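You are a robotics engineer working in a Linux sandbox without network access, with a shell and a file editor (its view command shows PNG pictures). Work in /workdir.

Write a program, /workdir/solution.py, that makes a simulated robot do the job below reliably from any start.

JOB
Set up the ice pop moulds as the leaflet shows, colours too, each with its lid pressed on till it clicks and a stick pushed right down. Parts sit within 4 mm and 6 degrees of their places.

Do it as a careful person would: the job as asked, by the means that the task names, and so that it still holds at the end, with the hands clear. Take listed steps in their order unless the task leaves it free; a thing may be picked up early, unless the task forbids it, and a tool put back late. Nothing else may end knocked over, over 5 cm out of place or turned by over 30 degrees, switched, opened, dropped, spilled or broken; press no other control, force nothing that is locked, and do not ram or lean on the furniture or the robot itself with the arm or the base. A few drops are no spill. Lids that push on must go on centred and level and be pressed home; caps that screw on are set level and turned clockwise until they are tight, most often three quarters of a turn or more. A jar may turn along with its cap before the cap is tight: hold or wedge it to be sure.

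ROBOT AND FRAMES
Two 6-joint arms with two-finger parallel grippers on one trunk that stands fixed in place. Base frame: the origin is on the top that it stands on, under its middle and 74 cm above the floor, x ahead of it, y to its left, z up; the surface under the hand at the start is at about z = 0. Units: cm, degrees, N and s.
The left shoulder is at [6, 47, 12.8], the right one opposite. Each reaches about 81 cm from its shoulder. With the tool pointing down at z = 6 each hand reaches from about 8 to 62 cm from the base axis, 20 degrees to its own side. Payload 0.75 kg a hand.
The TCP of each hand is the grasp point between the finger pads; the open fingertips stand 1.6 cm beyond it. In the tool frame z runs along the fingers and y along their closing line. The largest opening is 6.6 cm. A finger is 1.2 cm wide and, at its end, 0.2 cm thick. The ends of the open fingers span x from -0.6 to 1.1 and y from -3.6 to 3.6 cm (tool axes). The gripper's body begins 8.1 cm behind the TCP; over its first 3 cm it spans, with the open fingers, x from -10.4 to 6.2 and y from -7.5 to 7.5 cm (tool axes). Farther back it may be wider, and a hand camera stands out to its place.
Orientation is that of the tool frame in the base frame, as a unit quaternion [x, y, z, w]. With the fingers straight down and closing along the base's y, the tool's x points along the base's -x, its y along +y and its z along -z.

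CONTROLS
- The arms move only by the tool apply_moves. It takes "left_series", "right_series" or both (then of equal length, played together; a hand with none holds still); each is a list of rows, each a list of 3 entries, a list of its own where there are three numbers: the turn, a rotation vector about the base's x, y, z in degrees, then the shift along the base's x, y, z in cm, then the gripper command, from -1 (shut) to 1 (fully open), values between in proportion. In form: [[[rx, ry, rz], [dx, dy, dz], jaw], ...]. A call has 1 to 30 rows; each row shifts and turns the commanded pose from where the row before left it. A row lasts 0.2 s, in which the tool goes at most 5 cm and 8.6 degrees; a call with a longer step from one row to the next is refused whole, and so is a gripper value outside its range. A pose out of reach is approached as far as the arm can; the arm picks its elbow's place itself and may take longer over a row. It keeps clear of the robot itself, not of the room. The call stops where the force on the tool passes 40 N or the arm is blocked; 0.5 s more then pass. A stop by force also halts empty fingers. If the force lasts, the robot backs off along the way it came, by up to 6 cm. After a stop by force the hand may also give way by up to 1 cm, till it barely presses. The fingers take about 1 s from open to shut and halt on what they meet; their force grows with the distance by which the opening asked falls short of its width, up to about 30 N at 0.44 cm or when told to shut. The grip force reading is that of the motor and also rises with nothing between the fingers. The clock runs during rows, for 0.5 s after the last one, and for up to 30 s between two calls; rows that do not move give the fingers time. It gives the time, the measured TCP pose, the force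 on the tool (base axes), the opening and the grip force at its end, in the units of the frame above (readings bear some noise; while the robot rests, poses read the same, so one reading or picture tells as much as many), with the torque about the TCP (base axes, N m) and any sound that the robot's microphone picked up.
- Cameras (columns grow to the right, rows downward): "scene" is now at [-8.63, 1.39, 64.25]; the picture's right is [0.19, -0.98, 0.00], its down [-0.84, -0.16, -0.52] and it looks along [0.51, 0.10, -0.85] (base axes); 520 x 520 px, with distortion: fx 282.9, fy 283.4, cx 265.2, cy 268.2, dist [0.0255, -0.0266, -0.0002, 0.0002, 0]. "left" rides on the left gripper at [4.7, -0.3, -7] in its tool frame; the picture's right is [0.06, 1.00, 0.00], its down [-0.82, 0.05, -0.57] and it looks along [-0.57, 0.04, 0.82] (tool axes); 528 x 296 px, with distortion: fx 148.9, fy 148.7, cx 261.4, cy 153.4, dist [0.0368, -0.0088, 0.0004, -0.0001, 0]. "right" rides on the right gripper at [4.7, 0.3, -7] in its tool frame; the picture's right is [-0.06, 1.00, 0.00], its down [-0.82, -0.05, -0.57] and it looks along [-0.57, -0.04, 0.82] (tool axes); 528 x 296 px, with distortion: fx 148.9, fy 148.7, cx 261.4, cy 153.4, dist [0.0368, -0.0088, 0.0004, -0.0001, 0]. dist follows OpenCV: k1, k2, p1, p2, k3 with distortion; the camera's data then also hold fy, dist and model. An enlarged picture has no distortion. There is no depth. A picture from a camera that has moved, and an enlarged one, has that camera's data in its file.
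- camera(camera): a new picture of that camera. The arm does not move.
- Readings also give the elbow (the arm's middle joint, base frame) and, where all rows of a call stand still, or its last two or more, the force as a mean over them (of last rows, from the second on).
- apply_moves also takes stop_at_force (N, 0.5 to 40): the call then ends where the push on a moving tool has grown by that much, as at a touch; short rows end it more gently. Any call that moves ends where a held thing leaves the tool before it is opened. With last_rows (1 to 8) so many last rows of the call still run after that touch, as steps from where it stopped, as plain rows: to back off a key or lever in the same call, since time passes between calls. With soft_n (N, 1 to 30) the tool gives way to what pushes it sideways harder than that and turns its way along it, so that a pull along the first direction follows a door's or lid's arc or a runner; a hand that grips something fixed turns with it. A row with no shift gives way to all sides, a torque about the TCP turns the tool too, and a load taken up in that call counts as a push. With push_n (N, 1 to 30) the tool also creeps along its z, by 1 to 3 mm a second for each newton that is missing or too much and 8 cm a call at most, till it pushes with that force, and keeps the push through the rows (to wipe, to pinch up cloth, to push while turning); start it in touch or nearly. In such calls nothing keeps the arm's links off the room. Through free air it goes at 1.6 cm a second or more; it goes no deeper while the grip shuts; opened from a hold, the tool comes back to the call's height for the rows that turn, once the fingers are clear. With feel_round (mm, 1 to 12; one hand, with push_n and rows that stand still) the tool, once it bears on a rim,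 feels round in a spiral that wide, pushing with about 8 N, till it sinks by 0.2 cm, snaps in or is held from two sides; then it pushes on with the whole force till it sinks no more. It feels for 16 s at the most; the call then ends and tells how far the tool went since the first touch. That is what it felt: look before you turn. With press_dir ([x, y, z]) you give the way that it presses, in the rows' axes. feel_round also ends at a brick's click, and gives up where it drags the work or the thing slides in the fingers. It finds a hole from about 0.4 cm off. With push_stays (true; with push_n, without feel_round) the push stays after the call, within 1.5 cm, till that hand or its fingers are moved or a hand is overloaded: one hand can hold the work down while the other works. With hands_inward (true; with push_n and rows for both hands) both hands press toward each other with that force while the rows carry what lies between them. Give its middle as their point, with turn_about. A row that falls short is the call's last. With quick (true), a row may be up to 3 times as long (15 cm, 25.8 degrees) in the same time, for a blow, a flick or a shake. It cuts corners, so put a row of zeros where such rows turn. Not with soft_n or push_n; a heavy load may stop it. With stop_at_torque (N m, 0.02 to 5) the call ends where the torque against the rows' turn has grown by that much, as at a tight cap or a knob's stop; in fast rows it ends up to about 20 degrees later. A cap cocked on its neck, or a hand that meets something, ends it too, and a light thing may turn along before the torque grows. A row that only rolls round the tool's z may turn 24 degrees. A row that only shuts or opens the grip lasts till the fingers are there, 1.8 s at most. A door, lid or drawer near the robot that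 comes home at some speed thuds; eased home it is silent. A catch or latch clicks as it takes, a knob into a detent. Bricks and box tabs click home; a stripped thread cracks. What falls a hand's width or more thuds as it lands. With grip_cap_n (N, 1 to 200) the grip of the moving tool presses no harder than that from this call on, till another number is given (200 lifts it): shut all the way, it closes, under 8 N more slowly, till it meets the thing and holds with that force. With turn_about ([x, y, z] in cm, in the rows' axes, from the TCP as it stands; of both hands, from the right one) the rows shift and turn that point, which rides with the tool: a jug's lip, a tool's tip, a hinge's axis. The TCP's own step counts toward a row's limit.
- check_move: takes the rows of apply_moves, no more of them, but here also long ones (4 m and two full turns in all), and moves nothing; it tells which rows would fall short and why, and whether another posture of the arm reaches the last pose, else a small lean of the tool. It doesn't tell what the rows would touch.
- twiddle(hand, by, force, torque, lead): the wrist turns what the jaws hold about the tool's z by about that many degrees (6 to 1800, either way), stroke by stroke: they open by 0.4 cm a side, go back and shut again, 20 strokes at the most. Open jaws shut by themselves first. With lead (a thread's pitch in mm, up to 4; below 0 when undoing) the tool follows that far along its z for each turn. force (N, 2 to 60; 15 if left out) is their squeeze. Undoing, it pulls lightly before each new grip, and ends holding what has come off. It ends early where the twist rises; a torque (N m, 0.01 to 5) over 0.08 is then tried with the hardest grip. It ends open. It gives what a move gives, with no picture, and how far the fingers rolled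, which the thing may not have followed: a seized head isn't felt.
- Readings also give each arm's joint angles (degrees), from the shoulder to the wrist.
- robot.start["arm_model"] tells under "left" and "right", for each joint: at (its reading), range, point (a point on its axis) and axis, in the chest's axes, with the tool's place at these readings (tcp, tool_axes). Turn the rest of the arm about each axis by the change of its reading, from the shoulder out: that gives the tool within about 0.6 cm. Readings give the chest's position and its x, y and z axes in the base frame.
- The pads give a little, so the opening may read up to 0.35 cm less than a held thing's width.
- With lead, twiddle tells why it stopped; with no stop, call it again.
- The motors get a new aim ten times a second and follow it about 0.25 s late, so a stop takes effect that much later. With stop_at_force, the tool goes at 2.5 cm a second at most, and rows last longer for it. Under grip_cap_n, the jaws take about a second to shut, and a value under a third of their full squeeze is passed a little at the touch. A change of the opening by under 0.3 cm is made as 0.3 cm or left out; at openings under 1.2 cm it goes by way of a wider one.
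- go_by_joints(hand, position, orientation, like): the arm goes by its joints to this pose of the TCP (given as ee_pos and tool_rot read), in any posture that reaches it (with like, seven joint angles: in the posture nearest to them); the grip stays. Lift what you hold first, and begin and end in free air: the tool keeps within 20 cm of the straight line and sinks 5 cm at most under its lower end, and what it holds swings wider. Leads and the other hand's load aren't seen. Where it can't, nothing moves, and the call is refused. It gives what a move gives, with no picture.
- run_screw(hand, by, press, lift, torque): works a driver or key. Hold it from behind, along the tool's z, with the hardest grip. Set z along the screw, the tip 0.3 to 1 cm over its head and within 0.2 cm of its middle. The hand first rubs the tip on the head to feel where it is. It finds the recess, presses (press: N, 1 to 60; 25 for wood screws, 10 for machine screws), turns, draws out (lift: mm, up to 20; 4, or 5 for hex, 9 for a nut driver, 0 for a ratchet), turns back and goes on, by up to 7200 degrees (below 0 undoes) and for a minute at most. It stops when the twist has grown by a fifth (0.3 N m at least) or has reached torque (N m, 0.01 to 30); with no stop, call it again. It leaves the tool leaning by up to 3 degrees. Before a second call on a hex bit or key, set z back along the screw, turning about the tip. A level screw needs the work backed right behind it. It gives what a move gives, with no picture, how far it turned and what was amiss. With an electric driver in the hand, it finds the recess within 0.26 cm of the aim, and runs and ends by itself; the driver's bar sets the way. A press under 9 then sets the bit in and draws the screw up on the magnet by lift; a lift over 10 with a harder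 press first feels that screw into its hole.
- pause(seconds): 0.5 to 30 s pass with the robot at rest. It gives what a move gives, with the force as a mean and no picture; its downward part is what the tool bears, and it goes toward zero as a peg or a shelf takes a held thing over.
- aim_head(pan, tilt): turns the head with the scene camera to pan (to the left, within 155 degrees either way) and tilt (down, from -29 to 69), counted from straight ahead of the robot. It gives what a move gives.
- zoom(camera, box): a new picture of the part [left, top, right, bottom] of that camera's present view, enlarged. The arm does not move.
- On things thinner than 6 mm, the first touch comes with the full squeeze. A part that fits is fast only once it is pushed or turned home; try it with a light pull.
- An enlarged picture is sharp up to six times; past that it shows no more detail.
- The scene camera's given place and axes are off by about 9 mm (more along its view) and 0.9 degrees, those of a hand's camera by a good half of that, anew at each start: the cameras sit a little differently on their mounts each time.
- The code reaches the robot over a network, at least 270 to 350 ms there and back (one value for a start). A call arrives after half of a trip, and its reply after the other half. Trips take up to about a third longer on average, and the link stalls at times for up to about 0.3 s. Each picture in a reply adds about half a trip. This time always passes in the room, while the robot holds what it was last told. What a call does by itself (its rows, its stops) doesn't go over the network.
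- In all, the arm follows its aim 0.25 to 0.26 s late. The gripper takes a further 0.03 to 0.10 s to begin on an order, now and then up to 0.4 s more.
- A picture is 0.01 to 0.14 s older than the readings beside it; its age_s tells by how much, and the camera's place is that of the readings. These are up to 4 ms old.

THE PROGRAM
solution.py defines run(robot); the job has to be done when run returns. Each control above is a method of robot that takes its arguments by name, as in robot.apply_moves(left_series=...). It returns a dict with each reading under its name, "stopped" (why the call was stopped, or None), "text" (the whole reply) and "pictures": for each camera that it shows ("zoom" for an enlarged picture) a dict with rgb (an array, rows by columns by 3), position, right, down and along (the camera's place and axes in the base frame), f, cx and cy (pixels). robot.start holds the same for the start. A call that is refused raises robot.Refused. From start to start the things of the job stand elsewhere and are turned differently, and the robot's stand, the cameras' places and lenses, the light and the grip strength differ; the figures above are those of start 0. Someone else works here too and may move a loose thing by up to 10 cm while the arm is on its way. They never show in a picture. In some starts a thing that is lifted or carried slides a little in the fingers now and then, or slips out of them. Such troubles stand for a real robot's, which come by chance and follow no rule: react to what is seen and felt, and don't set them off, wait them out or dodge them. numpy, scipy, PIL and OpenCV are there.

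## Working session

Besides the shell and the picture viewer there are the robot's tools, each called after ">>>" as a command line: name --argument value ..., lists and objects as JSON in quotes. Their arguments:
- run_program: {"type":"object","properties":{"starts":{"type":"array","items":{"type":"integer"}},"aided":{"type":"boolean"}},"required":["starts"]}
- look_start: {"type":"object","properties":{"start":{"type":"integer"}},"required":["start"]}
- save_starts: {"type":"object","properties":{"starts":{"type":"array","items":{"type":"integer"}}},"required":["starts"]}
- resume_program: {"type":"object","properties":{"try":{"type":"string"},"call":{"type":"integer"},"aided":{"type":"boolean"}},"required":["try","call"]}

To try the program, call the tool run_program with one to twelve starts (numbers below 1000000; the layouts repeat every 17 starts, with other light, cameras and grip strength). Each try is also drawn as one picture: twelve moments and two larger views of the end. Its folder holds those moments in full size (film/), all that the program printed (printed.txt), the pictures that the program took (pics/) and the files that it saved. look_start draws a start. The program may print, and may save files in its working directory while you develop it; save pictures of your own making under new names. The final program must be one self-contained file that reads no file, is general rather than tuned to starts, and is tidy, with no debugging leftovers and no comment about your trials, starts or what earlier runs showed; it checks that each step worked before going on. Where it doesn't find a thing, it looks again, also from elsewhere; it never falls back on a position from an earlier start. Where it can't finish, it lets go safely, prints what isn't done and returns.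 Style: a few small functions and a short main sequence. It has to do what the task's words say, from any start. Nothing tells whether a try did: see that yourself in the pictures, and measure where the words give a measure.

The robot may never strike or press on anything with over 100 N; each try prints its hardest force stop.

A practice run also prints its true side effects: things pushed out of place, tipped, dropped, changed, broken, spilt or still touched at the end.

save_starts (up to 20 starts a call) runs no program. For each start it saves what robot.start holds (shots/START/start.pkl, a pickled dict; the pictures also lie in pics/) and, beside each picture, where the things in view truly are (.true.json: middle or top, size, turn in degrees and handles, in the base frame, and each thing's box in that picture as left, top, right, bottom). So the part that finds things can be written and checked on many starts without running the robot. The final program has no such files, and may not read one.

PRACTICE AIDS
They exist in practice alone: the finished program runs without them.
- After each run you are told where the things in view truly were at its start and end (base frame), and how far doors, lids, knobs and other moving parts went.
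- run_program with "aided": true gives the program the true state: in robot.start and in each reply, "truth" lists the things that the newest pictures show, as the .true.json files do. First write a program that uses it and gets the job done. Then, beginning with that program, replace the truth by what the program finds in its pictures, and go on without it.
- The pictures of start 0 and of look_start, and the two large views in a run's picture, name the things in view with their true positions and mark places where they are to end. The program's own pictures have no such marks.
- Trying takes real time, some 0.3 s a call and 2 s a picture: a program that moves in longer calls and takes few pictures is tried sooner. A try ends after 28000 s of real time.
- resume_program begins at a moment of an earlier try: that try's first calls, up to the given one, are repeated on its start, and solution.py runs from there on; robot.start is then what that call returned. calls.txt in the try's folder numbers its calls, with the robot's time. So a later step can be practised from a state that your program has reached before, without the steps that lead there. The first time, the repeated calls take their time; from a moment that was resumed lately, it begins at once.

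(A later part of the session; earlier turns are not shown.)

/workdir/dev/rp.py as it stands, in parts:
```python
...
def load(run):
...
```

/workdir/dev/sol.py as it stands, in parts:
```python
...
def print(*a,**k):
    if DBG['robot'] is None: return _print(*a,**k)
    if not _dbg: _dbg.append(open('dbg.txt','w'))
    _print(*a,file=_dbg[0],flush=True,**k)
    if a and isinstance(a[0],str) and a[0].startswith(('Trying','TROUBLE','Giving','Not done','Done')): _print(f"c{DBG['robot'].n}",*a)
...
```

```bash
cd /workdir; cat src/g_*.py src/h_*.py
```

```text
# ---------------------------------------------------------------- choosing a grasp and a route

Hold = collections.namedtuple("Hold", "height widths spare force lean swing")
HOLDS = {"holder": Hold(0.8, (0.8,), 2.7, 200, 15, 4), "mould": Hold(MOULD - 1.7, (2.6, 4.5), 1.6, 12, 0, 4),
         "lid": Hold(1.35, (1.3, 2.2), 1.6, 200, 0, 1.5), "stick": Hold(STICK - 2.3, (0.2, 1.0), 1.6, 200, 0, 2.5)}
CLASPS = {"holder": [], "mould": [(0, 2.26, 2.2, 0.7), (90, 4.17, 2.2, 0.7)],  # turn, width, height, depth
          "lid": [(90, 4.86, PLUG + 0.1, 0.7), (0, 2.98, PLUG + 0.1, 0.4)],
          "stick": [(way, width, height, 0) for height in (5.2, 2.5, 1) for way, width in ((90, 1.0), (0, 0.2))]}
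SEATS = {"holder": ("stand", [shift(z=SHOULDER)], 1.1), "mould": ("holder", [shift(*s, FLOOR - SHOULDER) for s in SLOTS], 4.6),
         "lid": ("mould", [shift(z=6.6)], 0.6), "stick": ("lid", [shift(z=-6.25)], 8.4)}
HALF_TURNS = [np.eye(4), turn("z", 180)]
Grasp = collections.namedtuple("Grasp", "T width cost")
Plan = collections.namedtuple("Plan", "cost arm part grasp seat clasp meeting step", defaults=[None] * 7)


class Seat(collections.namedtuple("Seat", "support offset depth")):
    """A place at an offset from its support, or on the table, and how far a part goes down into it."""

    @property
    def T(self):
        return self.support.T @ self.offset if self.support else self.offset

    def moved(self, T):
        return self._replace(offset=self.offset @ T)


def seats(cell, kind):
    """The seats that the assembly has for parts of a kind by now."""
    support, offsets, depth = SEATS[kind]
    return [Seat(part, offset, depth) for part in cell.assembly() if part.kind == support for offset in offsets]


def occupant(cell, kind, seat):
    return next((p for p in cell.all(kind, True) if norm(p.T[:3, 3] - seat.T[:3, 3]) < 2), None)


def grasps(kind):
    """The tool's poses in the part's frame by which it can be brought to a seat, the best first."""
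    hold, found = HOLDS[kind], []
    offsets = (0, -1.8) if kind == "holder" else (0,)
    leans = range(-45, 46 if kind == "stick" else 61, 5)  # beyond these the hand's camera misses the seat
    for (across, width), yaw, lean, x in itertools.product(enumerate(hold.widths), (0, 180), leans, offsets):
        sine = np.sin(np.radians(lean))
        T = turn("z", yaw + 90 * across) @ pointing((x + 0.7 * sine, 0, hold.height + 0.7 * abs(sine)), 0, lean)
        cost = across - x + ((lean - hold.lean) / 25) ** 2 + max(-lean, 0) / 15  # leaning back, the fingers hide the part
        found.append(Grasp(T @ shift(z=-TIP), width, cost))
    return sorted(found, key=lambda grasp: grasp.cost)


def clasps(part):
    """The tool's poses in a fallen part's frame by which it can be picked up, to be passed to the other hand."""
    found = []
    for (i, (way, width, height, depth)), yaw, lean in itertools.product(enumerate(CLASPS[part.kind]), (0, 180), range(0, 360, 15)):
        T = turn("z", yaw + way) @ pointing((0, 0, height), 0, lean) @ shift(z=depth - TIP)
        if T[2, 2] > -0.3:
            found.append(Grasp(T, width, 0.4 * i + 6 * (1 + (part.T @ T)[2, 2])))
    return found


def grasp_pose(part, grasp):
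    """The tool's pose for taking the part, with the fingertips no lower than the table."""
    T = part.T @ grasp.T
    tips = put(T, list(itertools.product((-0.6, 0.6), (-grasp.width / 2, grasp.width / 2), [TIP])))
    return shift(z=max(0, 0.1 - tips[:, 2].min())) @ T


def awkwardness(cell, arm, part, T, opening, rise):
    """The cost of a tool pose that is reached from straight above; infinite where it will not do."""
    ends = [T, shift(z=rise) @ T]
    if abs(T[2, 1]) > 0.45 or T[2, 2] > -0.45 or not all(arm.reaches(end) for end in ends):
        return np.inf
    path = [arm.solve(end) for end in ends]
    room = clearance(cell, arm, path, [part], opening, 0.45).min()
    margin = min(np.minimum(q - LIMITS[0], LIMITS[1] - q).min() for q in path)
    stretch = ramp(min(q[2] for q in path), 45, 25)
    return np.inf if room < 0.4 else 1.5 * ramp(room, 1.0, 0.4) + ramp(margin, 12, 0) + stretch


def lift_of(part):
    return max(4, part.depth + 2)


def cost_of_taking(cell, arm, part, grasp):
    """Parts and grasps that have been tried already count against it."""
    cost = grasp.cost + sum((p is part) + (a is arm and gap(g.T, grasp.T)[1] < 12) for a, p, g in cell.tried)
    return cost + awkwardness(cell, arm, part, grasp_pose(part, grasp), grasp.width + HOLDS[part.kind].spare, lift_of(part))


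def cost_of_leaving(cell, arm, seat, grasp):
    return awkwardness(cell, arm, None, seat.T @ grasp.T, grasp.width + 1.4, seat.depth + 2)


def plan(cell, parts, seat, limit=np.inf):
    """The cheapest arm, part, grasp and way round that bring one of the parts to the seat."""
    best = Plan(limit)
    for grasp, arm, flip in itertools.product(grasps(parts[0].kind), cell.arms, HALF_TURNS):
        if grasp.cost >= best.cost:
            break
        leaving = cost_of_leaving(cell, arm, seat.moved(flip), grasp)
        for part in parts if grasp.cost + leaving < best.cost else ():
            cost = leaving + cost_of_taking(cell, arm, part, grasp)
            if cost < best.cost:
                best = Plan(cost, arm, part, grasp, seat.moved(flip))
    return best if best.arm else Plan(np.inf)


def free_spots(cell, part):
    """Seats on the table with room for the part and a hand, those that suit both arms first."""
    points = np.mgrid[12:50:3, -36:37:3, 9:10].reshape(3, -1).T.astype(float)
    others = [p for p in cell.parts + cell.fixtures if p is not part]
    room = distances(points * [1, 1, 0] + [0, 0, 1], others, table=False) - norm(part.shape.corners[:, :2], axis=1).max()
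    far = np.max([norm(points - arm.shoulder, axis=1) for arm in cell.arms], axis=0)
    order = np.argsort(far - 2 * np.minimum(room, 5))
    return [Seat(None, shift(*points[i, :2]) @ turn("z", 90), 0) for i in order if room[i] > 1.5][:12]


def stopovers(cell, part, seat):
    """Where the part can be left on its way to the seat, to be taken anew."""
    if part.kind != "stick":
        return free_spots(cell, part)
    return [s for s in seats(cell, "stick") if s.support is not seat.support and not occupant(cell, "stick", s)]


def route(cell, parts, seat):
    """The first leg of the best way to the seat for one of the standing parts."""
    best, extra = plan(cell, parts, seat), 3 if parts[0].kind == "stick" else 2
    for stop in stopovers(cell, parts[0], seat):
        second = plan(cell, [Part(parts[0].kind, parts[0].colour, stop.T)], seat, best.cost - extra)
        first = plan(cell, parts, stop, best.cost - extra - second.cost) if second.arm else second
        if first.arm:
            best = first._replace(cost=first.cost + second.cost + extra)
    return best


def meeting(cell, taker, part, grasp, clasp):
    """The part's pose at which the other hand best holds it out to the taker, if there is any."""
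    giver, hands, a, b = taker.other, (clasp.T, grasp.T), clasp.T[:3, 2], grasp.T[:3, 2]
    level = Rotation.align_vectors([[0, giver.side, 0], [0, 0, -1]], [unit(a - b), a + b + 1e-3], [100, 1])[0]
    options = []
    for x, y, yaw, tilt, spin in itertools.product((20, 32, 44), (-16, 0, 16), (-25, 0, 25), (-25, 0, 25), range(0, 360, 30)):
        T = shift(x, y, 24) @ turn("z", yaw) @ turn("x", tilt) @ turn("y", spin) @ pose(level.as_matrix())
        T = T @ shift(*-part.shape.middle)
        postures = np.array([arm.solve(T @ hand) for arm, hand in zip((giver, taker), hands)])
        margin = np.minimum(postures - LIMITS[0] - [0, 0, 30, 0, 12, 0], LIMITS[1] - postures).min()
        if margin > 8:
            options.append((abs(postures[:, 3]).max() / 4 - min(margin, 25), T, postures))
    for _, T, (q, r) in sorted(options, key=lambda option: option[0])[:30]:
        room = min(clearance(cell, giver, [q], [part])[0], clearance(cell, taker, [r], [part])[0]) - 4
        if min(room, apart(balls(giver, q, clasp.width), balls(taker, r, grasp.width + HOLDS[part.kind].spare)) - 0.2) > 0:
            return T


def relay(cell, part, seat):
    """A leg in which one hand picks up a fallen part and passes it to the other, the right way up."""
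    picks = [(cost_of_taking(cell, arm, part, clasp), arm, clasp) for arm in cell.arms for clasp in clasps(part)]
    picks = sorted((pick for pick in picks if pick[0] < np.inf), key=lambda pick: pick[0])[:12]
    for (_, giver, clasp), width in itertools.product(picks, HOLDS[part.kind].widths):
        ways = [(grasp, stop.moved(flip)) for stop in [seat] + stopovers(cell, part, seat)
                for grasp in grasps(part.kind) for flip in HALF_TURNS if grasp.cost < 2.7 and grasp.width == width]
        open_ways = (way for way in ways if cost_of_leaving(cell, giver.other, way[1], way[0]) < 1.6)
        for grasp, stop in itertools.islice(open_ways, 4):
            T = meeting(cell, giver.other, part, grasp, clasp)
            if T is not None:
                return Plan(0, giver.other, part, grasp, stop, clasp, T)
    return Plan(np.inf)


def way_out(cell, part):
    """A leg in which shut fingers, pressed on a fallen part, draw it to where there is more room for a hand."""
    others = [p for p in cell.parts + cell.fixtures if p is not part]
    top, options = np.r_[part.middle[:2], corners(part)[:, 2].max()], []
    shoved = part.kind == "stick"  # it clings to the table, so the fingers start behind it
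    for step in (put(turn("z", angle), [7, 0, 0]) for angle in range(0, 360, 30) if top[2] < 5):
        room = [distances(corners(part) + k * step, others, table=False).min() for k in (0, 0.3, 0.6, 1)]
        if min(room) > min(room[0] - 0.2, 0.5) and shoved * abs(step @ part.T[:3, 2]) < 4:
            options.append((0.4 * norm(top + step - [28, 0, 0]) - min(room[-1], 6), step))
    for _, step in sorted(options, key=lambda option: option[0]):
        best = Plan(np.inf)
        for arm, yaw, lean in itertools.product(cell.arms, range(0, 360, 20), range(-30, 61, 15)):
            T = pointing(top - 0.25 * shoved * step, yaw, lean) @ shift(z=-TIP)
            cost = abs(lean) / 20 + sum(awkwardness(cell, arm, part, shift(*k * step) @ T, 0.1, 4) for k in (0, 0.5, 1))
            if cost < best.cost:
                best = Plan(cost, arm, part, Grasp(inv(part.T) @ T, 0, 0), step=step)
        if best.arm:
            return best
    return Plan(np.inf)


def rescue(cell, part, seat):
    """The first leg for a part that is astray."""
    leg = route(cell, [part], seat) if part.stands else Plan(np.inf)
    leg = leg if leg.arm else relay(cell, part, seat)
    if not leg.arm and part.kind == "stick" and not part.stands:  # its two ends are alike
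        part.T = part.T @ shift(z=STICK) @ turn("x", 180)
        leg = relay(cell, part, seat)
    return leg if leg.arm else way_out(cell, part)


def next_leg(cell, parts, seat):
    """Parts that are astray go first, as they may be in the way."""
    standing = [p for p in parts if not p.astray]
    for leg in (rescue(cell, p, seat) for p in parts if p.astray):
        if leg.arm:
            return leg
    leg = route(cell, standing, seat) if standing else Plan(np.inf)
    if not leg.arm:
        raise Trouble(f"no hand can bring a {parts[0]} to its place")
    return leg


# ---------------------------------------------------------------- taking and letting go

def regard(cell, arm, views=None):
    """Measures how the held part lies in the fingers; tells whether the pictures show it."""
    part = arm.held
    views = views or [arm.look(corners(part, margin=0.5))]
    tool = arm.tool(arm.seen_from)
    arm.take(part, arm.grasp, arm.grip)
    part.T = tool @ arm.grip
    seen = track(views, [part], [0.3, 0.1, 0.3, 1.3, HOLDS[part.kind].swing, 1], cell.parts, tool)
    seen = seen or track(views, [part], [0.6, 0.15, 0.6, 2, 10, 2], cell.parts, tool, 0.7)
    arm.grip = inv(tool) @ part.T
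    return seen


def doubts(arm, part):
    """How far the part may be from where it is thought to be, at a first look and at a second."""
    if part is arm.other.held:
        return [0.6, 0.6, 0.6, 4, 4, 4], [0.2, 0.2, 0.2, 1.5, 1.5, 1.5]
    if part.astray:
        return [0.3, 0.3, 0.2, 1.5, 1.5, 2], [0.15, 0.15, 0.1, 1, 1, 1]
    if part.kind == "stick":
        return [0.3, 0.3, 0.05, 1.5, 1.5, 2], [0.1, 0.1, 0.05, 0.7, 0.7, 1]
    return [0.6, 0.6, 0.2, 0.5, 0.5, 5], [0.2, 0.2, 0.1, 0.5, 0.5, 2]


def approach(cell, arm, part, grasp):
    """Brings the open fingers round the part, looking at it on the way; tells whether they have got there."""
    def before(distance, aside=0):
        goal = grasp_pose(part, grasp)
        up = part.T[:3, 2] if part is arm.other.held else np.array([0, 0, 1])
        back = goal[:3, 2] / (goal[:3, 2] @ up) if goal[:3, 0] @ up > 0 else up
        return shift(*distance * back) @ goal @ shift(y=aside)

    edge_on = grasp.width < 0.5
    for distance, aside, sigma in zip((4.5, 2.9), (5, 3.5), doubts(arm, part)):
        travel(cell, arm, arm.solve(before(distance, aside * edge_on)))
        view = arm.look(corners(part, margin=3 * sigma[0]))
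        if not track([view], [part], sigma, cell.parts, shift(*part.T[:3, 3] if part.stands else part.middle), 0.6):
            return False
    if edge_on:
        arm.settle(before(3.2), 0.2)
    if not arm.advance(before(0.7), 6, 0.5) and gap(arm.tool(), before(0))[0] > 1.1:
        return False
    arm.settle(before(0), 0.15)
    return gap(arm.tool(), before(0))[0] < 0.5


def pick(cell, arm, part, grasp):
    """Takes the part from where it is, or from the other hand."""
    hold, giver = HOLDS[part.kind], arm.other
    cell.tried.append((arm, part, grasp))
    arm.opening = grasp.width + hold.spare
    if approach(cell, arm, part, grasp):
        if part.kind == "stick" and not part.stands and not giver.held and not arm.feel(arm.tool() @ shift(z=0.7), 3, 0.15):
            arm.ease()
        arm.jaws(0, grip_cap_n=hold.force)
    print("   width", arm.reading("grip_width"), arm.reading("force"), untwist(inv(part.T @ grasp.T) @ arm.tool()))
    if arm.opening or not arm.grips(grasp.width):
        cell.forget(part)
        raise Trouble(f"the fingers did not get hold of the {part}")
    arm.take(part, grasp, inv(arm.tool()) @ part.T)
    part.home = None if giver.held or part.astray or part.kind == "stick" else part.T
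    if giver.held:
        release(giver)
        giver.move(giver.tool() @ shift(z=-5))
        park(cell, giver)
    else:
        arm.rise(lift_of(part))
    part.seat, part.astray, part.depth = None, False, 0


def drag(cell, arm, part, grasp, step):
    """Draws the part over the table; it has to be found anew after that."""
    cell.tried.append((arm, part, grasp))
    arm.opening = 0
    if approach(cell, arm, part, grasp):
        arm.press(3)
        arm.play_rows(arm.rows(arm.line(shift(*step) @ arm.tool(), 0.4)), push_n=3, press_dir=[0, 0, -1])
        arm.ease()
    cell.forget(part)
    arm.rise(3)
    raise Trouble(f"the {part} lay where no hand could get round it")


def release(arm):
    arm.held = None
    arm.jaws(arm.reading("grip_width") + 1.4)


def set_down(cell, arm, spot):
    part = arm.held
    travel(cell, arm, arm.solve(shift(z=3) @ spot @ inv(arm.grip)))
    regard(cell, arm)
    arm.follow(arm.line(shift(z=1.5) @ spot @ inv(arm.grip)))
    arm.feel(shift(z=0.2) @ spot @ inv(arm.grip), 4, 0.3)
    arm.press(2)
    arm.ease()
    release(arm)
    if part.kind == "stick" or not part.stands:
        cell.forget(part)
    part.T = upright(part.T)
    arm.rise(4)


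# ---------------------------------------------------------------- seating a part

def register(cell, view, seat):
    """Fits the assembly to a picture of the surroundings of the seat; tells whether that shows it."""
    parts = [p for p in cell.assembly() if p.seat is not seat]
    return track([view], parts, [0.3, 0.3, 0.15, 0.2, 0.2, 0.8], cell.parts, seat.T, 0.45)


def follow_assembly(cell):
    """Finds the stand again, and what is on it, with the arms out of the picture."""
    for arm in cell.arms:
        park(cell, arm)
    cell.scene()
    for mark in cell.all("holder", True) or cell.all("stand"):
        follow_group(cell, mark, cell.assembly(), 42)


def surroundings(seat):
    return put(seat.T, list(itertools.product((-4.5, 4.5), (-4.5, 4.5), [seat.depth])))


def side_view(cell, part, support):
    """An enlarged picture from the scene camera, lined up with the support; none if it does not show both."""
    view, mark = cell.zoom(cell.overview, corners(part, support, margin=1.5)), support.at(support.T)
    if not track([view], [mark], [0.2, 0.2, 0, 0, 0, 0], [p for p in cell.parts if p is not support], least=0.7):
        return []
    view.T = support.T @ inv(mark.T) @ view.T
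    found = fit([view], [part], part.T, [0.3, 0.3, 0.3, 2, 2, 0], (20, 10, 4), cell.parts)
    print("   side", round(found.share, 2), round(found.count))
    return [view] if found.share > 0.6 and found.count > 30 else []


def compare(cell, arm, seat):
    """Measures the held part and its seat, in the same pictures as far as can be; tells whether the seat shows."""
    part = arm.held
    views = [arm.look(corners(part, margin=0.5) if part.kind == "holder" else np.r_[surroundings(seat), corners(part)])]
    if part.kind != "holder" and not register(cell, views[0], seat):
        return False
    if part.kind == "stick":
        track(views, [seat.support], [0.1, 0.1, 0.03, 0.3, 0.3, 1], cell.parts)
        regard(cell, arm, views + side_view(cell, part, seat.support))
    elif part.kind != "mould" and not regard(cell, arm, views):
        raise Trouble(f"the {part} is not in the fingers as it was")
    return True


def over(arm, seat, height):
    """The tool's pose in which the held part is at a height over its seat."""
    return shift(z=height) @ seat.T @ inv(arm.grip)


def offside(part, seat):
    return untwist(inv(seat.T) @ part.T)


def line_up(cell, arm, seat):
    """Brings the held part just over its seat; tells whether the seat is there."""
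    if arm.held.kind == "mould":  # it mirrors the holder, so it is measured beside it
        beside = np.copysign(10, put(inv(seat.support.T), arm.shoulder)[1]) - seat.offset[1, 3]
        travel(cell, arm, arm.solve(shift(*beside * seat.support.T[:3, 1]) @ over(arm, seat, seat.depth + 4.5)))
        if not regard(cell, arm):
            raise Trouble(f"the {arm.held} is not in the fingers as it was")
    travel(cell, arm, arm.solve(over(arm, seat, seat.depth + 2)))
    for height in (1.1, 0.5):
        if not compare(cell, arm, seat):
            return False
        arm.follow(arm.line(over(arm, seat, seat.depth + height), 0.4))
    for _ in range(3):
        if norm(offside(arm.held, seat)[:2]) > 0.13:
            arm.follow(arm.line(over(arm, seat, seat.depth + 0.4), 0.4))
    print("   over", offside(arm.held, seat))
    return True


def slide_in(cell, arm, seat):
    """Lowers a mould or a stick, gently at first, and presses it down; tells whether it has gone in."""
    part = arm.held
    steps = [(seat.depth - 1.5, 4, 0.2)] + [(h, 9, 0.5) for h in np.arange(0.3, seat.depth - 2, 2)[::-1]]
    for height, force, step in steps:
        free = arm.feel(over(arm, seat, height), force, step) or offside(part, seat)[2] < 0.6
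        free = free or arm.feel(over(arm, seat, height), force, step)
        print("   down", height, free, offside(part, seat), arm.reading("force"))
        if not free and offside(part, seat)[2] > seat.depth - 1:
            return False
    for force in (2, 6) if part.kind == "mould" else (10, 22):
        arm.press(force, 8)
        if offside(part, seat)[2] < 0.25:
            break
    arm.ease()
    print("   home", offside(part, seat))
    return offside(part, seat)[2] < 2


def drop_on_pins(cell, arm, seat):
    arm.feel(over(arm, seat, 0.3), 5, 0.2)
    if offside(arm.held, seat)[2] > 0.55:
        arm.feel_round(6, 6)
    arm.press(3)
    arm.ease()
    print("   home", offside(arm.held, seat))
    return abs(offside(arm.held, seat)[2]) < 0.55


def snap_on(cell, arm, seat):
    """Sets a lid into its mould, aiming off by what the hand strays on the way down, and presses it till it clicks."""
    cell.heard, aim = "", seat
    for _ in range(5):
        arm.follow(arm.line(over(arm, aim, 0.05), 0.2))
        miss = offside(arm.held, seat)
        print("   feel", miss, arm.reading("force"))
        if miss[2] < 0.45:
            break
        aim = aim.moved(shift(*-miss[:2]))
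        arm.follow(arm.line(over(arm, aim, seat.depth + 0.6), 0.4))
    else:
        return False
    for force in (8, 14, 20, 25, 30, 30):
        arm.press(force)
        print("   press", force, offside(arm.held, seat), arm.reading("force"), cell.heard)
        if "snap" in cell.heard or offside(arm.held, seat)[2] > 0.45:
            break
    arm.ease()
    return "snap" in cell.heard


def inspect(cell, arm, part, seat):
    """Whether the part that was let go sits in its seat."""
    if part.kind == "stick":
        travel(cell, arm, max((arm.solve(arm.tool() @ shift(y=y)) for y in (-4, 4)), key=lambda q: q[2]))
    view = arm.look(None if part.kind == "holder" else np.r_[surroundings(seat), corners(part)])
    if part.kind != "holder" and not register(cell, view, seat):
        return False
    part.T = seat.T
    seen = track([view], [part], [0.2, 0.2, 0.4 if part.kind == "stick" else 0.1, 1, 1, 2], cell.parts, least=0.65)
    seen = seen or track([view], [part], [0.5, 0.5, 0.6, 4, 4, 4], cell.parts)
    error = offside(part, seat)
    print("   inspect", seen, error)
    if part.kind == "lid":  # its click has been heard
        error *= seen and norm(error[:3]) < 0.5
    elif not seen or error[2] > 0.33 or norm(error[:2]) > 1.2 or norm(error[3:]) > (2.5 if part.kind == "holder" else 5):
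        return False
    part.T = seat.T @ upright(twist(error))
    if part.kind == "holder":
        seat.support.T = part.T @ inv(seat.offset)
    return True


def seat_part(cell, arm, seat):
    part = arm.held
    put_in = {"holder": drop_on_pins, "mould": slide_in, "lid": snap_on, "stick": slide_in}[part.kind]
    for nudge in [(0, 0), (0, 0), (0.2, 0), (-0.2, 0), (0, 0.15), (0, -0.15)]:
        found = line_up(cell, arm, seat.moved(shift(*nudge)))
        if found and put_in(cell, arm, seat.moved(shift(*nudge))):
            break
        arm.rise(seat.depth + 2.5 - offside(part, seat)[2])
        if not found or part.kind == "holder":
            follow_assembly(cell)
    else:
        raise Trouble(f"the {part} does not go into its place")
    release(arm)
    cell.forget(part)
    if part.kind == "lid":
        cell.add(part, seat)
    arm.rise(4)
    if not inspect(cell, arm, part, seat):
        raise Trouble(f"the {part} does not sit in its place")
    cell.add(part, seat)


def carry(cell, leg):
    """Moves a part as planned."""
    print("plan", leg.part, leg.arm.name, round(leg.cost, 2), leg.grasp.width, round(leg.grasp.cost, 2), leg.seat and leg.seat.support)
    if leg.step is not None:
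        drag(cell, leg.arm, leg.part, leg.grasp, leg.step)
    if leg.clasp:
        giver = leg.arm.other
        print("   clasp", leg.clasp.width, leg.clasp.cost, giver.solve(leg.meeting @ leg.clasp.T), leg.arm.solve(leg.meeting @ leg.grasp.T))
        pick(cell, giver, leg.part, leg.clasp)
        travel(cell, giver, giver.solve(leg.meeting @ leg.clasp.T))
        regard(cell, giver)
    pick(cell, leg.arm, leg.part, leg.grasp)
    if leg.part.kind == "holder" and not still_there(cell, cell.one("stand")):
        follow_assembly(cell)
    if leg.seat.support:
        seat_part(cell, leg.arm, leg.seat)
    else:
        set_down(cell, leg.arm, leg.seat.T)
```

```bash
cd /workdir; cat src/i_*.py; cat dev/dbg.py dev/e7.py dev/e9.py dev/ed.py
```

```text
# ---------------------------------------------------------------- finding what has gone astray

ANY_WAY = Rotation.random(2400, random_state=0).as_matrix()


def close_views(cell, points, margin):
    """Pictures of the points from up to three sides, taken by the nearest hand that gets there."""
    back = max(14, 1.7 * margin)
    for arm in sorted(cell.arms, key=lambda arm: norm(points[0] - arm.shoulder)):
        x, y, _ = points[0] - arm.shoulder
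        sides = [(-60, 25), (60, 25), (0, -10), (-60, -25), (60, -25), (0, 25), (-30, 45), (30, 45), (0, 55), (0, -30)]
        poses = [pointing(points[0], np.degrees(np.arctan2(y, x)) + yaw, lean) @ shift(back / 2 - 9, 0, -back) for yaw, lean in sides]
        goals = [arm.solve(T) for T in poses if arm.reaches(T)]
        goals, views = [q for q in goals if clearance(cell, arm, [q], opening=6.6)[0] > 2][:3], []
        for goal in goals if len(goals) > 1 else ():
            arm.opening = 6.6
            travel(cell, arm, goal)
            views.append(arm.look((points[:, None] + margin * np.r_[np.eye(3), -np.eye(3)]).reshape(-1, 3)))
        if views:
            return views
    return []


def silhouettes(cell, views, guesses, radius):
    """The guesses, each shifted to where the pictures show its silhouette best, the best first."""
    middle = guesses[0].middle
    sums, weights, totals = 0.02 * middle, 0.02 * np.eye(3), 0
    for view in views:
        eye = view.T[:3, 3]
        scores, pixels = scan(view, guesses, radius * view.focal[0] / norm(middle - eye), cell.parts)
        rays = view.rays(pixels)
        across = (np.eye(3) - rays[:, :, None] * rays[:, None]) * ramp(scores, 0, 200)[:, None, None]
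        sums, weights, totals = sums + across @ eye, weights + across, totals + scores
    middles = np.linalg.solve(weights, sums[..., None])[..., 0]
    return [centred(guesses[i], middles[i]) for i in np.argsort(-totals)]


def judge(cell, views, part, sigma, reaches):
    """Fits the part to all pictures; gives how much of its outline they then bear out, that share, and the part."""
    part = part.at(fit(views, [part], shift(*part.middle), sigma, reaches, cell.parts).motion @ part.T)
    fits = [fit([view], [part], shift(*part.middle), [0.1] * 3 + [0.7] * 3, (4, 3), cell.parts) for view in views]
    count, visible = sum(f.count for f in fits), sum(f.visible for f in fits)
    sunk = max(0, -distances(corners(part), [p for p in cell.parts if p.kind == "rack"] * (not part.depth)).min() - 0.3)
    return count * (count / (visible + 1)) ** 2 * np.exp(-sunk), count / (visible + 1), part


def make_out(cell, views, kind, colour, point, radius):
    """The part near the point in whatever pose the pictures show; None if they show none."""
    shape = SHAPES["fallen lid" if kind == "lid" else kind]
    for rotations, within in ((ANY_WAY[:300], radius), (ANY_WAY, 2.5)):
        guesses = silhouettes(cell, views, [centred(Part(kind, colour, pose(R), shape), point) for R in rotations], within)
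        point = np.median([p.middle for p in guesses[:5]], axis=0)
    guesses = guesses[:16]
    for seat in seats(cell, kind):
        if not occupant(cell, kind, seat) and norm(put(seat.T, shape.middle)[:2] - point[:2]) < 4:
            guesses += [Part(kind, colour, shift(z=z) @ seat.T, shape, seat.depth) for z in np.arange(0, seat.depth, 1.5)]
    judged = sorted((judge(cell, views, p, [0.5] * 3 + [3 if p.depth else 8] * 3, (14, 9, 5, 4)) for p in guesses), key=lambda j: -j[0])
    turned = [centred(p.at(p.T @ T), p.middle) for *_, p in judged[:3] for T in (np.eye(4), turn("x", 180))]
    score, share, part = max((judge(cell, views, p, [0.3] * 3 + [4] * 3, (9, 5, 4)) for p in turned), key=lambda j: j[0])
    print("   made out", part, round(score), round(share, 2), part.middle, part.T[:3, 2], part.depth)
    if score < 40 or share < 0.6:
        return None
    if kind == "stick" and part.T[2, 2] < 0:
        part = centred(part.at(part.T @ turn("x", 180)), part.middle)
    part.depth = max([s.depth for s in seats(cell, kind) if norm((s.T - part.T)[:2, 3]) < 1.5], default=0) * part.stands
    if kind == "stick" and part.T[2, 2] > 0.97 and not part.depth:  # only the rack holds it upright
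        part.T[2, 3] = RACK_FLOOR
    if kind == "stick" and not part.stands:  # it rests on a face or on an edge
        part.T = part.T @ turn("z", 45 - (np.degrees(np.arctan2(part.T[2, 0], part.T[2, 1])) + 45) % 90)
    if kind != "stick" and part.T[2, 2] > 0.99 and part.T[2, 3] < 0.3:
        return Part(kind, colour, upright(part.T))
    part.shape, part.astray = SHAPES[kind], True
    return part


def trace(cell, kind, colour, point_at):
    """The part at which a line, given as its point at each height, comes down; looked at from close by."""
    line = np.array([point_at(z) for z in np.arange(14, 0, -0.5)])
    line = line[np.argmax(distances(line, cell.parts) < 2):]
    views = close_views(cell, line, SHAPES[kind].radius + 2)
    return make_out(cell, views, kind, colour, line[0], norm(line[0] - line[-1]) + 3) if views else None


def examine(cell, whole, kind, colour, pixel, _):
    """The part that shows at the pixel, however it lies and on whatever; or None."""
    return trace(cell, kind, colour, functools.partial(whole.ground, pixel))


def look_below(cell, lost):
    """Looks for a part, if it is missing, under the place where it was last known to be."""
    if any(entry[:2] == (lost.kind, lost.colour) for entry in missing(cell)):
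        part = trace(cell, lost.kind, lost.colour, lambda z: [*lost.middle[:2], z])
        cell.parts += [part] if part else []


def find(cell, whole):
    """Looks for what is missing in a picture that has just been taken."""
    for kind, colour, number in sorted(missing(cell), key=lambda entry: entry[0] in HOLDS):
        search(cell, whole, kind, colour, number, examine if kind in HOLDS else identify)
    unpack_row(cell)


def look_around(cell):
    """Searches from elsewhere, with the head turned and with the hands' cameras, for what has not been found."""
    pan, tilt = cell.readings["head pan, tilt"]
    for aside in (30, -30) if missing(cell) else ():
        cell.robot.aim_head(pan=pan + aside, tilt=tilt)
        try:
            find(cell, cell.scene())
        finally:
            cell.robot.aim_head(pan=pan, tilt=tilt)
            cell.scene()
    for arm, (out, waist) in itertools.product(cell.arms, [(35, 60), (48, 50), (40, 20), (35, 100), (32, -20), (30, -65)]):
        place = put(shift(*arm.shoulder[:2]) @ turn("z", arm.side * waist), [out, 0, 24])
        goal = arm.solve(pointing(place, arm.side * waist, -10))
        if missing(cell) and clearance(cell, arm, [goal]).min() > 4:
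            arm.opening = 6.6
            travel(cell, arm, goal)
            find(cell, arm.look())


def follow_rack(cell, rack):
    """Finds the rack again by its sticks; while a stick is missing, any slot is taken to hold one."""
    sticks = {min(RACK_SLOTS, key=lambda x: norm(put(rack.T, [x, 0, 0]) - p.T[:3, 3])): p for p in racked(cell)}
    cell.parts = [p for p in cell.parts if p not in racked(cell)]
    row = sticks and Part("row", "wood", rack.T, row_shape(sticks))
    if row and not still_there(cell, row, 0.7):
        follow_group(cell, row, [rack], 6 * len(sticks) - 6)
    for x in RACK_SLOTS if len(sticks) + len(cell.all("stick")) < 6 else list(sticks):
        cell.parts.append(sticks.get(x, Part("stick", "wood", None)))
        cell.parts[-1].T = rack.T @ shift(x, 0, RACK_FLOOR)


def take_stock(cell):
    """Follows the stand and the rack, forgets the loose parts that are not where they were, and looks for them."""
    follow_assembly(cell)
    for rack in cell.all("rack") if len(cell.all("stick", True)) < 6 else ():
        follow_rack(cell, rack)
    cell.parts = [p for p in cell.parts if p.kind not in HOLDS or p.seat or still_there(cell, p)]
    find(cell, cell.overview)
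    for _, part, _ in cell.tried[-1:]:
        look_below(cell, part)
    look_around(cell)


# ---------------------------------------------------------------- after a mishap

def resting_place(cell, arm):
    """Where the held part is best put down: where it stood, else upright at a free spot, else lying there."""
    part = arm.held
    options = [] if part.home is None else [(0, part.home)]
    ways = [(4, np.eye(4))] * (part.kind != "stick") + [(8, turn("y", a) @ arm.grip) for a in (140, 180, 220)]
    for (cost, way), yaw, spot in itertools.product(ways, range(0, 360, 45), free_spots(cell, part)):
        laid = centred(part.at(turn("z", yaw) @ way), spot.T[:3, 3])
        height = -corners(laid)[:, 2].min()
        options.append((cost + height, shift(z=height) @ laid.T))
    if not options:
        raise Trouble(f"there is no room to put the {part} down")
    return min(options, key=lambda option: option[0] + awkwardness(cell, arm, None, option[1] @ inv(arm.grip), 0, 4))[1]


def empty_hand(cell, arm):
    """Puts down what the hand still holds, and takes the hand clear."""
    if arm.held:
        arm.rise(3)
        cell.add(arm.held)
        set_down(cell, arm, resting_place(cell, arm))
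    elif arm.opening == 0:
        release(arm)
    if arm.other.held and not arm.parked:
        arm.move(arm.tool() @ shift(z=-5))
    elif arm.tool()[2, 3] < 16:
        arm.rise(16 - arm.tool()[2, 3])


def recover(cell):
    for arm in sorted(cell.arms, key=lambda arm: bool(arm.held)):
        empty_hand(cell, arm)
    take_stock(cell)


def persist(step, cell, *arguments):
    """Does a step, starting afresh after each mishap."""
    cell.tried = []
    for attempt in range(10):
        try:
            if attempt:
                recover(cell)
            return step(cell, *arguments)
        except (Trouble, cell.robot.Refused) as trouble:
            print(f"Trying again: {trouble}.")
    raise Trouble("a step has gone wrong too often")


# ---------------------------------------------------------------- the job

def read_leaflet(cell):
    """The colours of the back row and of the front row, each from left to right."""
    for arm in cell.arms:
        park(cell, arm)
    sheet, rows = cell.one("leaflet").T @ SHEET, []
    for left in (0.5, 10.3):
        x, y = np.meshgrid(np.arange(left, left + 9.5, 0.1), np.arange(0.5, 7.5, 0.1))
        points = put(sheet, np.stack([x, y, 0 * x], -1))
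        view = cell.zoom(cell.overview, points.reshape(-1, 3))
        panel = cv2.remap(view.rgb, view.pixels(points).astype(np.float32), None, cv2.INTER_LINEAR)
        strength = (1 - panel.min(2) / (panel.max(2) + 1)) ** 6
        weights = {c: (likeness(panel, c) * strength).sum(0) for c in COLOURS}
        print({c: (round(float(w.sum()), 1), int(gaussian_filter1d(w, 4).argmax())) for c, w in weights.items()})
        if min(w.sum() for w in weights.values()) < 2:
            raise Trouble("the leaflet cannot be read")
        rows.append(sorted(COLOURS, key=lambda c: gaussian_filter1d(weights[c], 4).argmax()))
    return rows


def mount(cell, kind, colour, seat):
    """Fills the seat with a part of that kind and colour."""
    parts = [p for p in cell.all(kind, False) if p.colour == colour]
    for _ in range(4):
        if occupant(cell, kind, seat):
            return
        if not parts:
            raise Trouble(f"no {colour} {kind} is to be seen")
        leg = next_leg(cell, parts, seat)
        carry(cell, leg)
        parts = [leg.part]
    raise Trouble(f"the {colour} {kind} gets no nearer to its place")


def mount_all(cell, kind, colours, places, arm):
    """Fills the seats, those farthest from the arm first."""
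    for colour, seat in sorted(zip(colours, places), key=lambda pair: -norm(pair[1].T[:3, 3] - arm.shoulder)):
        persist(mount, cell, kind, colour, seat)


def assemble(cell, rows):
    left, right = cell.arms
    persist(mount, cell, "holder", "blue", *seats(cell, "holder"))
    slots = seats(cell, "mould")[::-1 if cell.one("holder").T[1, 0] > 0 else 1]
    mount_all(cell, "mould", rows[0], slots[:3], left)
    mount_all(cell, "mould", rows[1], slots[3:], left)
    mount_all(cell, "lid", ["white"] * 6, seats(cell, "lid"), right)
    mount_all(cell, "stick", ["wood"] * 6, seats(cell, "stick"), right)


def review(cell):
    """Looks the work over with the hands clear; tells whether all sticks are still in it."""
    take_stock(cell)
    gone = [p for p in cell.all("stick", True) if not still_there(cell, p)]
    for stick in gone:
        cell.forget(stick)
    return not gone


def prepare(cell):
    """Finds the parts, calibrates the arms and gives the colours that the leaflet asks for."""
    clear_view(cell)
    survey(cell)
    for arm in cell.arms[::-1]:
        persist(calibrate, cell, arm)
    if missing(cell):
        persist(take_stock, cell)
    cell.one("stand")
    return persist(read_leaflet, cell)


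def withdraw(cell):
    """Lets go, takes the hands clear and says what is not done."""
    for step, arm in itertools.product((empty_hand, park), cell.arms):
        with contextlib.suppress(Trouble, cell.robot.Refused):
            step(cell, arm)
    wanted = {"holder": 1, "mould": 6, "lid": 6, "stick": 6}
    left = [f"{n - len(cell.all(kind, True))} of {n} {kind}s" for kind, n in wanted.items() if len(cell.all(kind, True)) < n]
    print(f"Not done: {', '.join(left)}." if left else "Done: six moulds stand in the holder with lids and sticks.")


def run(robot):
    cell = Cell(robot)
    try:
        rows = prepare(cell)
        for _ in range(2):
            assemble(cell, rows)
            if review(cell):
                break
    except (Trouble, robot.Refused) as trouble:
        print(f"Giving up: {trouble}.")
    finally:
        withdraw(cell)
# ---------------------------------------------------------------- development only
import pickle, time, os
np.set_printoptions(precision=2, suppress=True, linewidth=200)
class Spy:
    def __init__(s, robot):
        s.r, s.start, s.Refused, s.log, s.tag, s.state, s.n = robot, robot.start, robot.Refused, [], '', robot.start, 0; s.moves=[]
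    def __getattr__(s, name):
        def call(**kw):
            z = getattr(s.r, name)(**kw); s.n += 1
            if 'time' in z: s.state = z
            if name=='apply_moves' and ('heard' in z['text'] or z['stopped']): print('   !! c',s.n,(z['stopped'] or '')[:110],z.get('heard'))
            if name=='apply_moves':
                a='left' if 'left_series' in kw else 'right'; s.moves.append(dict(n=s.n,arm=a,opt={k:v for k,v in kw.items() if 'series' not in k},rows=len(kw[a+'_series']),sum=np.sum([r[1] for r in kw[a+'_series']],0),stopped=z['stopped'],heard=z.get('heard'),truth=z.get('truth'),**{k:z[a+'_'+k] for k in ('ee_pos','force','grip_width','joint angles')}))
            if z.get('truth'): s.truth = z['truth']
            if name in ('camera', 'zoom'):
                s.log.append(dict(n=s.n, tag=s.tag, cam=kw['camera'], box=kw.get('box'), pic=list(z['pictures'].values())[0], truth=z.get('truth'),
                    state={k: v for k, v in s.state.items() if k not in ('pictures', 'text', 'truth', 'arm_model')}))
            return z
        return call
    def save(s): pickle.dump(s.log, open('log.pkl', 'wb')); pickle.dump(s.moves,open('moves.pkl','wb')); pickle.dump(FITS, open('fits.pkl','wb')); pickle.dump(CK, open('ck.pkl','wb'))
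def draw(view, parts, others=(), sc=1, col=(0,255,255)):
    im = cv2.resize(np.clip(view.rgb,0,255).astype(np.uint8), None, fx=sc, fy=sc, interpolation=cv2.INTER_CUBIC)
    for p in parts:
        for x, y in outline(view, p, others, 150)[1]:
            cv2.circle(im, (int(round(((x+.5)*sc-.5)*16)), int(round(((y+.5)*sc-.5)*16))), 10, col, -1, cv2.LINE_AA, 4)
    return im
def draw_fit(view, parts, others=(), sc=1, reach=5, im=None):
    if im is None: im = cv2.resize(np.clip(view.rgb,0,255).astype(np.uint8), None, fx=sc, fy=sc, interpolation=cv2.INTER_CUBIC)
    def dot(p,c): cv2.circle(im, (int(round(((p[0]+.5)*sc-.5)*16)), int(round(((p[1]+.5)*sc-.5)*16))), 14, c, -1, cv2.LINE_AA, 4)
    for p in parts:
        P,u,d=outline(view,p,others,140)
        if not len(P): continue
        o,w,fr=find_edges(view,u,d,p.colour,reach); w=(w*(abs(o)<1.6)).max(1)
        for i in range(len(u)): dot(u[i],(0,255,255) if w[i]>.7 else (255,255,255) if w[i]>.3 else (255,0,255) if fr[i] else (90,90,90))
    return im
def crop(im,view,parts,sc,size):
    u=np.concatenate([view.pixels(put(p.T,p.shape.corners)) for p in parts]); c=(u.min(0)+u.max(0))/2*sc
    return cv2.getRectSubPix(im,(size,size),(float(c[0]),float(c[1])))
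FITS={}
_init=View.__init__
def _vinit(v,picture,gains,camera=None):
    _init(v,picture,gains,camera); v.gains=gains; v.n=DBG['robot'].n if DBG['robot'] else 0
View.__init__=_vinit
_fit=fit; DBG=dict(on=False,n=0,tag='',robot=None)
_track=track
def track(views,parts,sigma,others=(),pivot=None,least=.55):
    before=[p.T.copy() for p in parts]; pv=(parts[0].T if pivot is None else pivot).copy(); shares=[]
    global fit
    def spy(*a,**k):
        r=_fit(*a,**k); shares.append((r.share if r.count>=20 else 0,r.count)); return r
    fit=spy
    try: ok=_track(views,parts,sigma,others,pivot,least)
    finally: fit=_fit
    if DBG['robot']:
        x=untwist(inv(pv)@parts[0].T@inv(before[0])@pv); oth=[o for o in others if o not in parts]; sh,n=max(shares); DBG['n']+=1
        ims=[draw_fit(v,parts,oth+list(parts),1) for v in views]; ims=[cv2.resize(i,None,fx=296/i.shape[0],fy=296/i.shape[0],interpolation=cv2.INTER_AREA) for i in ims]; im=np.hstack(ims)
        cv2.putText(im,f"{DBG['n']} c{DBG['robot'].n} {parts[0].kind} {sh:.2f} {n:.0f}",(3,14),0,.5,(255,255,0),1); cv2.imwrite(f"f{DBG['n']:03d}.jpg",im[:,:,::-1],[1,88])
        d=lambda p,T=None:(p.kind,p.colour,(p.T if T is None else T).copy())
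        FITS[DBG['n']]=dict(views=[(v.n,v.T.copy(),v.gains) for v in views],parts=[d(p,T) for p,T in zip(parts,before)],pivot=pv,sigma=sigma,others=[d(o) for o in oth],share=sh,count=n,ok=ok,least=least,tag=DBG['robot'].tag)
        print(f"   fit#{DBG['n']} c{DBG['robot'].n} {parts[0].kind}x{len(parts)} {'ok' if ok else 'FAILED'} {sh:.2f} n {n:.0f} tries {len(shares)}",x)
    return ok
def start_debug(robot):
    robot=Spy(robot); DBG['robot']=robot; return robot
def tell_truth(robot,kind,near=None):
    ts=[t for t in getattr(robot,'truth',[]) if kind in t['name']]
    if near is not None: ts=sorted(ts,key=lambda t:norm(np.array(t['centre'])-near))[:1]
    for t in ts: print('   TRUTH',t['name'],t['centre'],t['yaw'],t.get('tilt'))
_print=print; _dbg=[]; CK={}
def print(*a,**k):
    if DBG['robot'] is None: return _print(*a,**k)
    if not _dbg: _dbg.append(open('dbg.txt','w'))
    _print(*a,file=_dbg[0],flush=True,**k)
    if a and isinstance(a[0],str) and a[0].startswith(('Trying','TROUBLE','Giving','Not done','Done')): _print(f"c{DBG['robot'].n}",*a)
def checkpoint(cell):
    ix=lambda p: None if p is None or p not in cell.parts else cell.parts.index(p)
    return dict(parts=[(p.kind,p.colour,p.T.copy(),p.shape is SHAPES['covered'],p.seat and (ix(p.seat.support),p.seat.offset,p.seat.depth),p.depth,p.astray) for p in cell.parts],
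        arms=[{k:copy.deepcopy(getattr(a,k)) for k in ('shoulder','mount','errors','play','opening','aim','fingers','seen_from')} for a in cell.arms],
        lens=[dict(size=a.lens.size,focal=a.lens.focal,centre=a.lens.centre,dist=a.lens.dist) for a in cell.arms],
        gains=cell.gains,scene_error=cell.scene_error,overview={k:getattr(cell.overview,k) for k in ('size','focal','centre','dist','T','read','camera')},rows=DBG.get('rows'))
def restore(robot,ck):
    cell=Cell.__new__(Cell); cell.robot,cell.readings,cell.heard,cell.tried=robot,robot.start,'',[]
    cell.gains,cell.scene_error=ck['gains'],ck['scene_error']; cell.overview=View.__new__(View); cell.overview.__dict__.update(ck['overview'])
    cell.parts=[Part(*p[:3]) for p in ck['parts']]
    for p,c in zip(cell.parts,ck['parts']):
        if c[3]: p.shape=SHAPES['covered']
        if c[4]: p.seat=Seat(cell.parts[c[4][0]],*c[4][1:])
        p.depth=c[5] if len(c)>5 else 0; p.astray=len(c)>6 and c[6]
    cell.arms=[]
    for name,d,l in zip(('left','right'),ck['arms'],ck['lens']):
        a=Arm.__new__(Arm); a.__dict__.update(d); a.cell,a.name,a.side,a.held,a.grip,a.grasp=cell,name,1 if name=='right' else -1,None,None,None
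        a.lens=View.__new__(View); a.lens.__dict__.update(l,camera=name); cell.arms.append(a)
    cell.fixtures=[Part("pole","black",np.eye(4))]+[Part("foot","black",shift(*arm.shoulder[:2])) for arm in cell.arms]
    DBG['rows']=ck['rows']; return cell
_carry=carry
def carry(cell,leg):
    r=DBG['robot']
    if r: r.tag=leg.part.kind; print('CARRY',leg.part,'c',r.n,'t',cell.readings['time']); CK[r.n]=checkpoint(cell)
    return _carry(cell,leg)
_recover=recover
def recover(cell,*a):
    r=DBG['robot']; DBG['rec']=DBG.get('rec',0)+1; r.tag='recover'
    for n in ('left','right'): cell.picture(n)
    if DBG['rec']>DBG.get('maxrec',14): raise KeyboardInterrupt
    try: _recover(cell,*a)
    finally:
        cv2.imwrite(f"stock{DBG['rec']}.jpg",draw(cell.overview,cell.parts,cell.parts,2)[:,:,::-1]); print('   stock',dict(collections.Counter(p.kind for p in cell.parts)),'missing',missing(cell))

_make_out=make_out; MADE=[]
def make_out(cell,views,kind,colour,point,radius):
    r=DBG['robot']; t=time.process_time(); p=_make_out(cell,views,kind,colour,point,radius)
    if r:
        MADE.append(dict(views=[(v.n,v.T.copy(),v.gains) for v in views],kind=kind,colour=colour,point=point,radius=radius,ck=checkpoint(cell),found=p and p.T.copy()))
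        pickle.dump(MADE,open('made.pkl','wb'))
        ims=[cv2.resize(draw_fit(v,[p] if p else [],cell.parts,1),None,fx=296/v.rgb.shape[0],fy=296/v.rgb.shape[0]) for v in views]; im=np.hstack(ims)
        cv2.putText(im,f"m{len(MADE)} c{r.n} {kind}",(3,14),0,.5,(255,255,0),1); cv2.imwrite(f"m{len(MADE):02d}.jpg",im[:,:,::-1],[1,88])
        print('   MADE',len(MADE),'c',r.n,p and (p.middle,p.T[:3,2],round(heading(p.T)),p.astray,p.depth),'cpu',round(time.process_time()-t,1)); tell_truth(r,{'stick':'pop stick','mould':colour}.get(kind,kind),p.middle if p else point)
    return p
BLOB=None
_prepare=prepare; _survey=survey; _calibrate=calibrate; _run=run; _Cell=Cell
def survey(cell):
    r=DBG['robot']
    if r: r.tag='survey'
    _survey(cell)
    if r:
        for p in cell.parts: print(p,p.T[:3,3],round(heading(p.T),1))
        cv2.imwrite('survey.png',draw(cell.overview,cell.parts,cell.parts,2)[:,:,::-1]); r.tag='cal'
def prepare(cell):
    if BLOB: return DBG['rows']
    DBG['rows']=_prepare(cell); print(DBG['rows']); return DBG['rows']
def run(robot):
    global Cell
    robot=start_debug(robot); t0=time.process_time()
    if BLOB:
        import base64; cell=restore(robot,pickle.loads(base64.b64decode(BLOB))); Cell=lambda robot: cell
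    try: _run(robot)
    except KeyboardInterrupt: print('TROUBLE too many recoveries')
    except Exception:
        import traceback; print('TROUBLE',traceback.format_exc())
    finally: print('cpu',time.process_time()-t0); robot.save()
_carry9=carry
def carry(cell,leg):
    DBG['carries']=DBG.get('carries',0)+1
    if DBG['carries']>2: raise KeyboardInterrupt
    return _carry9(cell,leg)
def withdraw(cell): pass
def sub(f,a,b,n=1):
    import glob
    f=glob.glob('/workdir/src/'+f+'*.py')[0]; s=open(f).read(); assert s.count(a)>=1,(f,a); open(f,'w').write(s.replace(a,b) if n==0 else s.replace(a,b,n))
```

```bash
cd /workdir; ls runs | tail -15; ls shots | tr '\n' ' '; python3 - <<'E'
import json,glob,numpy as np
P={}
for f in glob.glob('/workdir/shots/*/pics/*scene*.true.json'):
    d=json.load(open(f))
    d=d if isinstance(d,list) else d.get('things',d)
    for t in d:
        k=t['name'].split()[-1] if not t['name'].split()[-1].isdigit() else t['name'].split()[-2]
        P.setdefault(k,[]).append(t.get('centre') or t.get('middle') or t.get('top'))
for k,v in P.items():
    try:
        v=np.array(v,float); print(k,len(v),v.min(0),v.max(0))
    except Exception as e: print(k,v[:1])
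E
```

```text
030_start411
031_start406
032_start400
033_start412
033_start413
033_start414
033_start415
033_start416
033_start417
033_start420
033_start421
033_start423
033_start424
033_start427
033_start431
0 1 10 11 12 13 14 15 16 2 3 4 5 6 7 8 9 stand 17 [16.1 -4.8  3.1] [31.2 18.8  3.1]
holder 17 [ 40.7 -20.7   1.2] [60.5 13.5  1.2]
mould 102 [  0.1 -14.2   3.6] [52.1 65.8  3.6]
stick 102 [ 34.5 -55.3   6.3] [58.2 -4.   6.3]
lid 34 [  5.7 -46.3   1.1] [39.9 -1.6  1.1]
```

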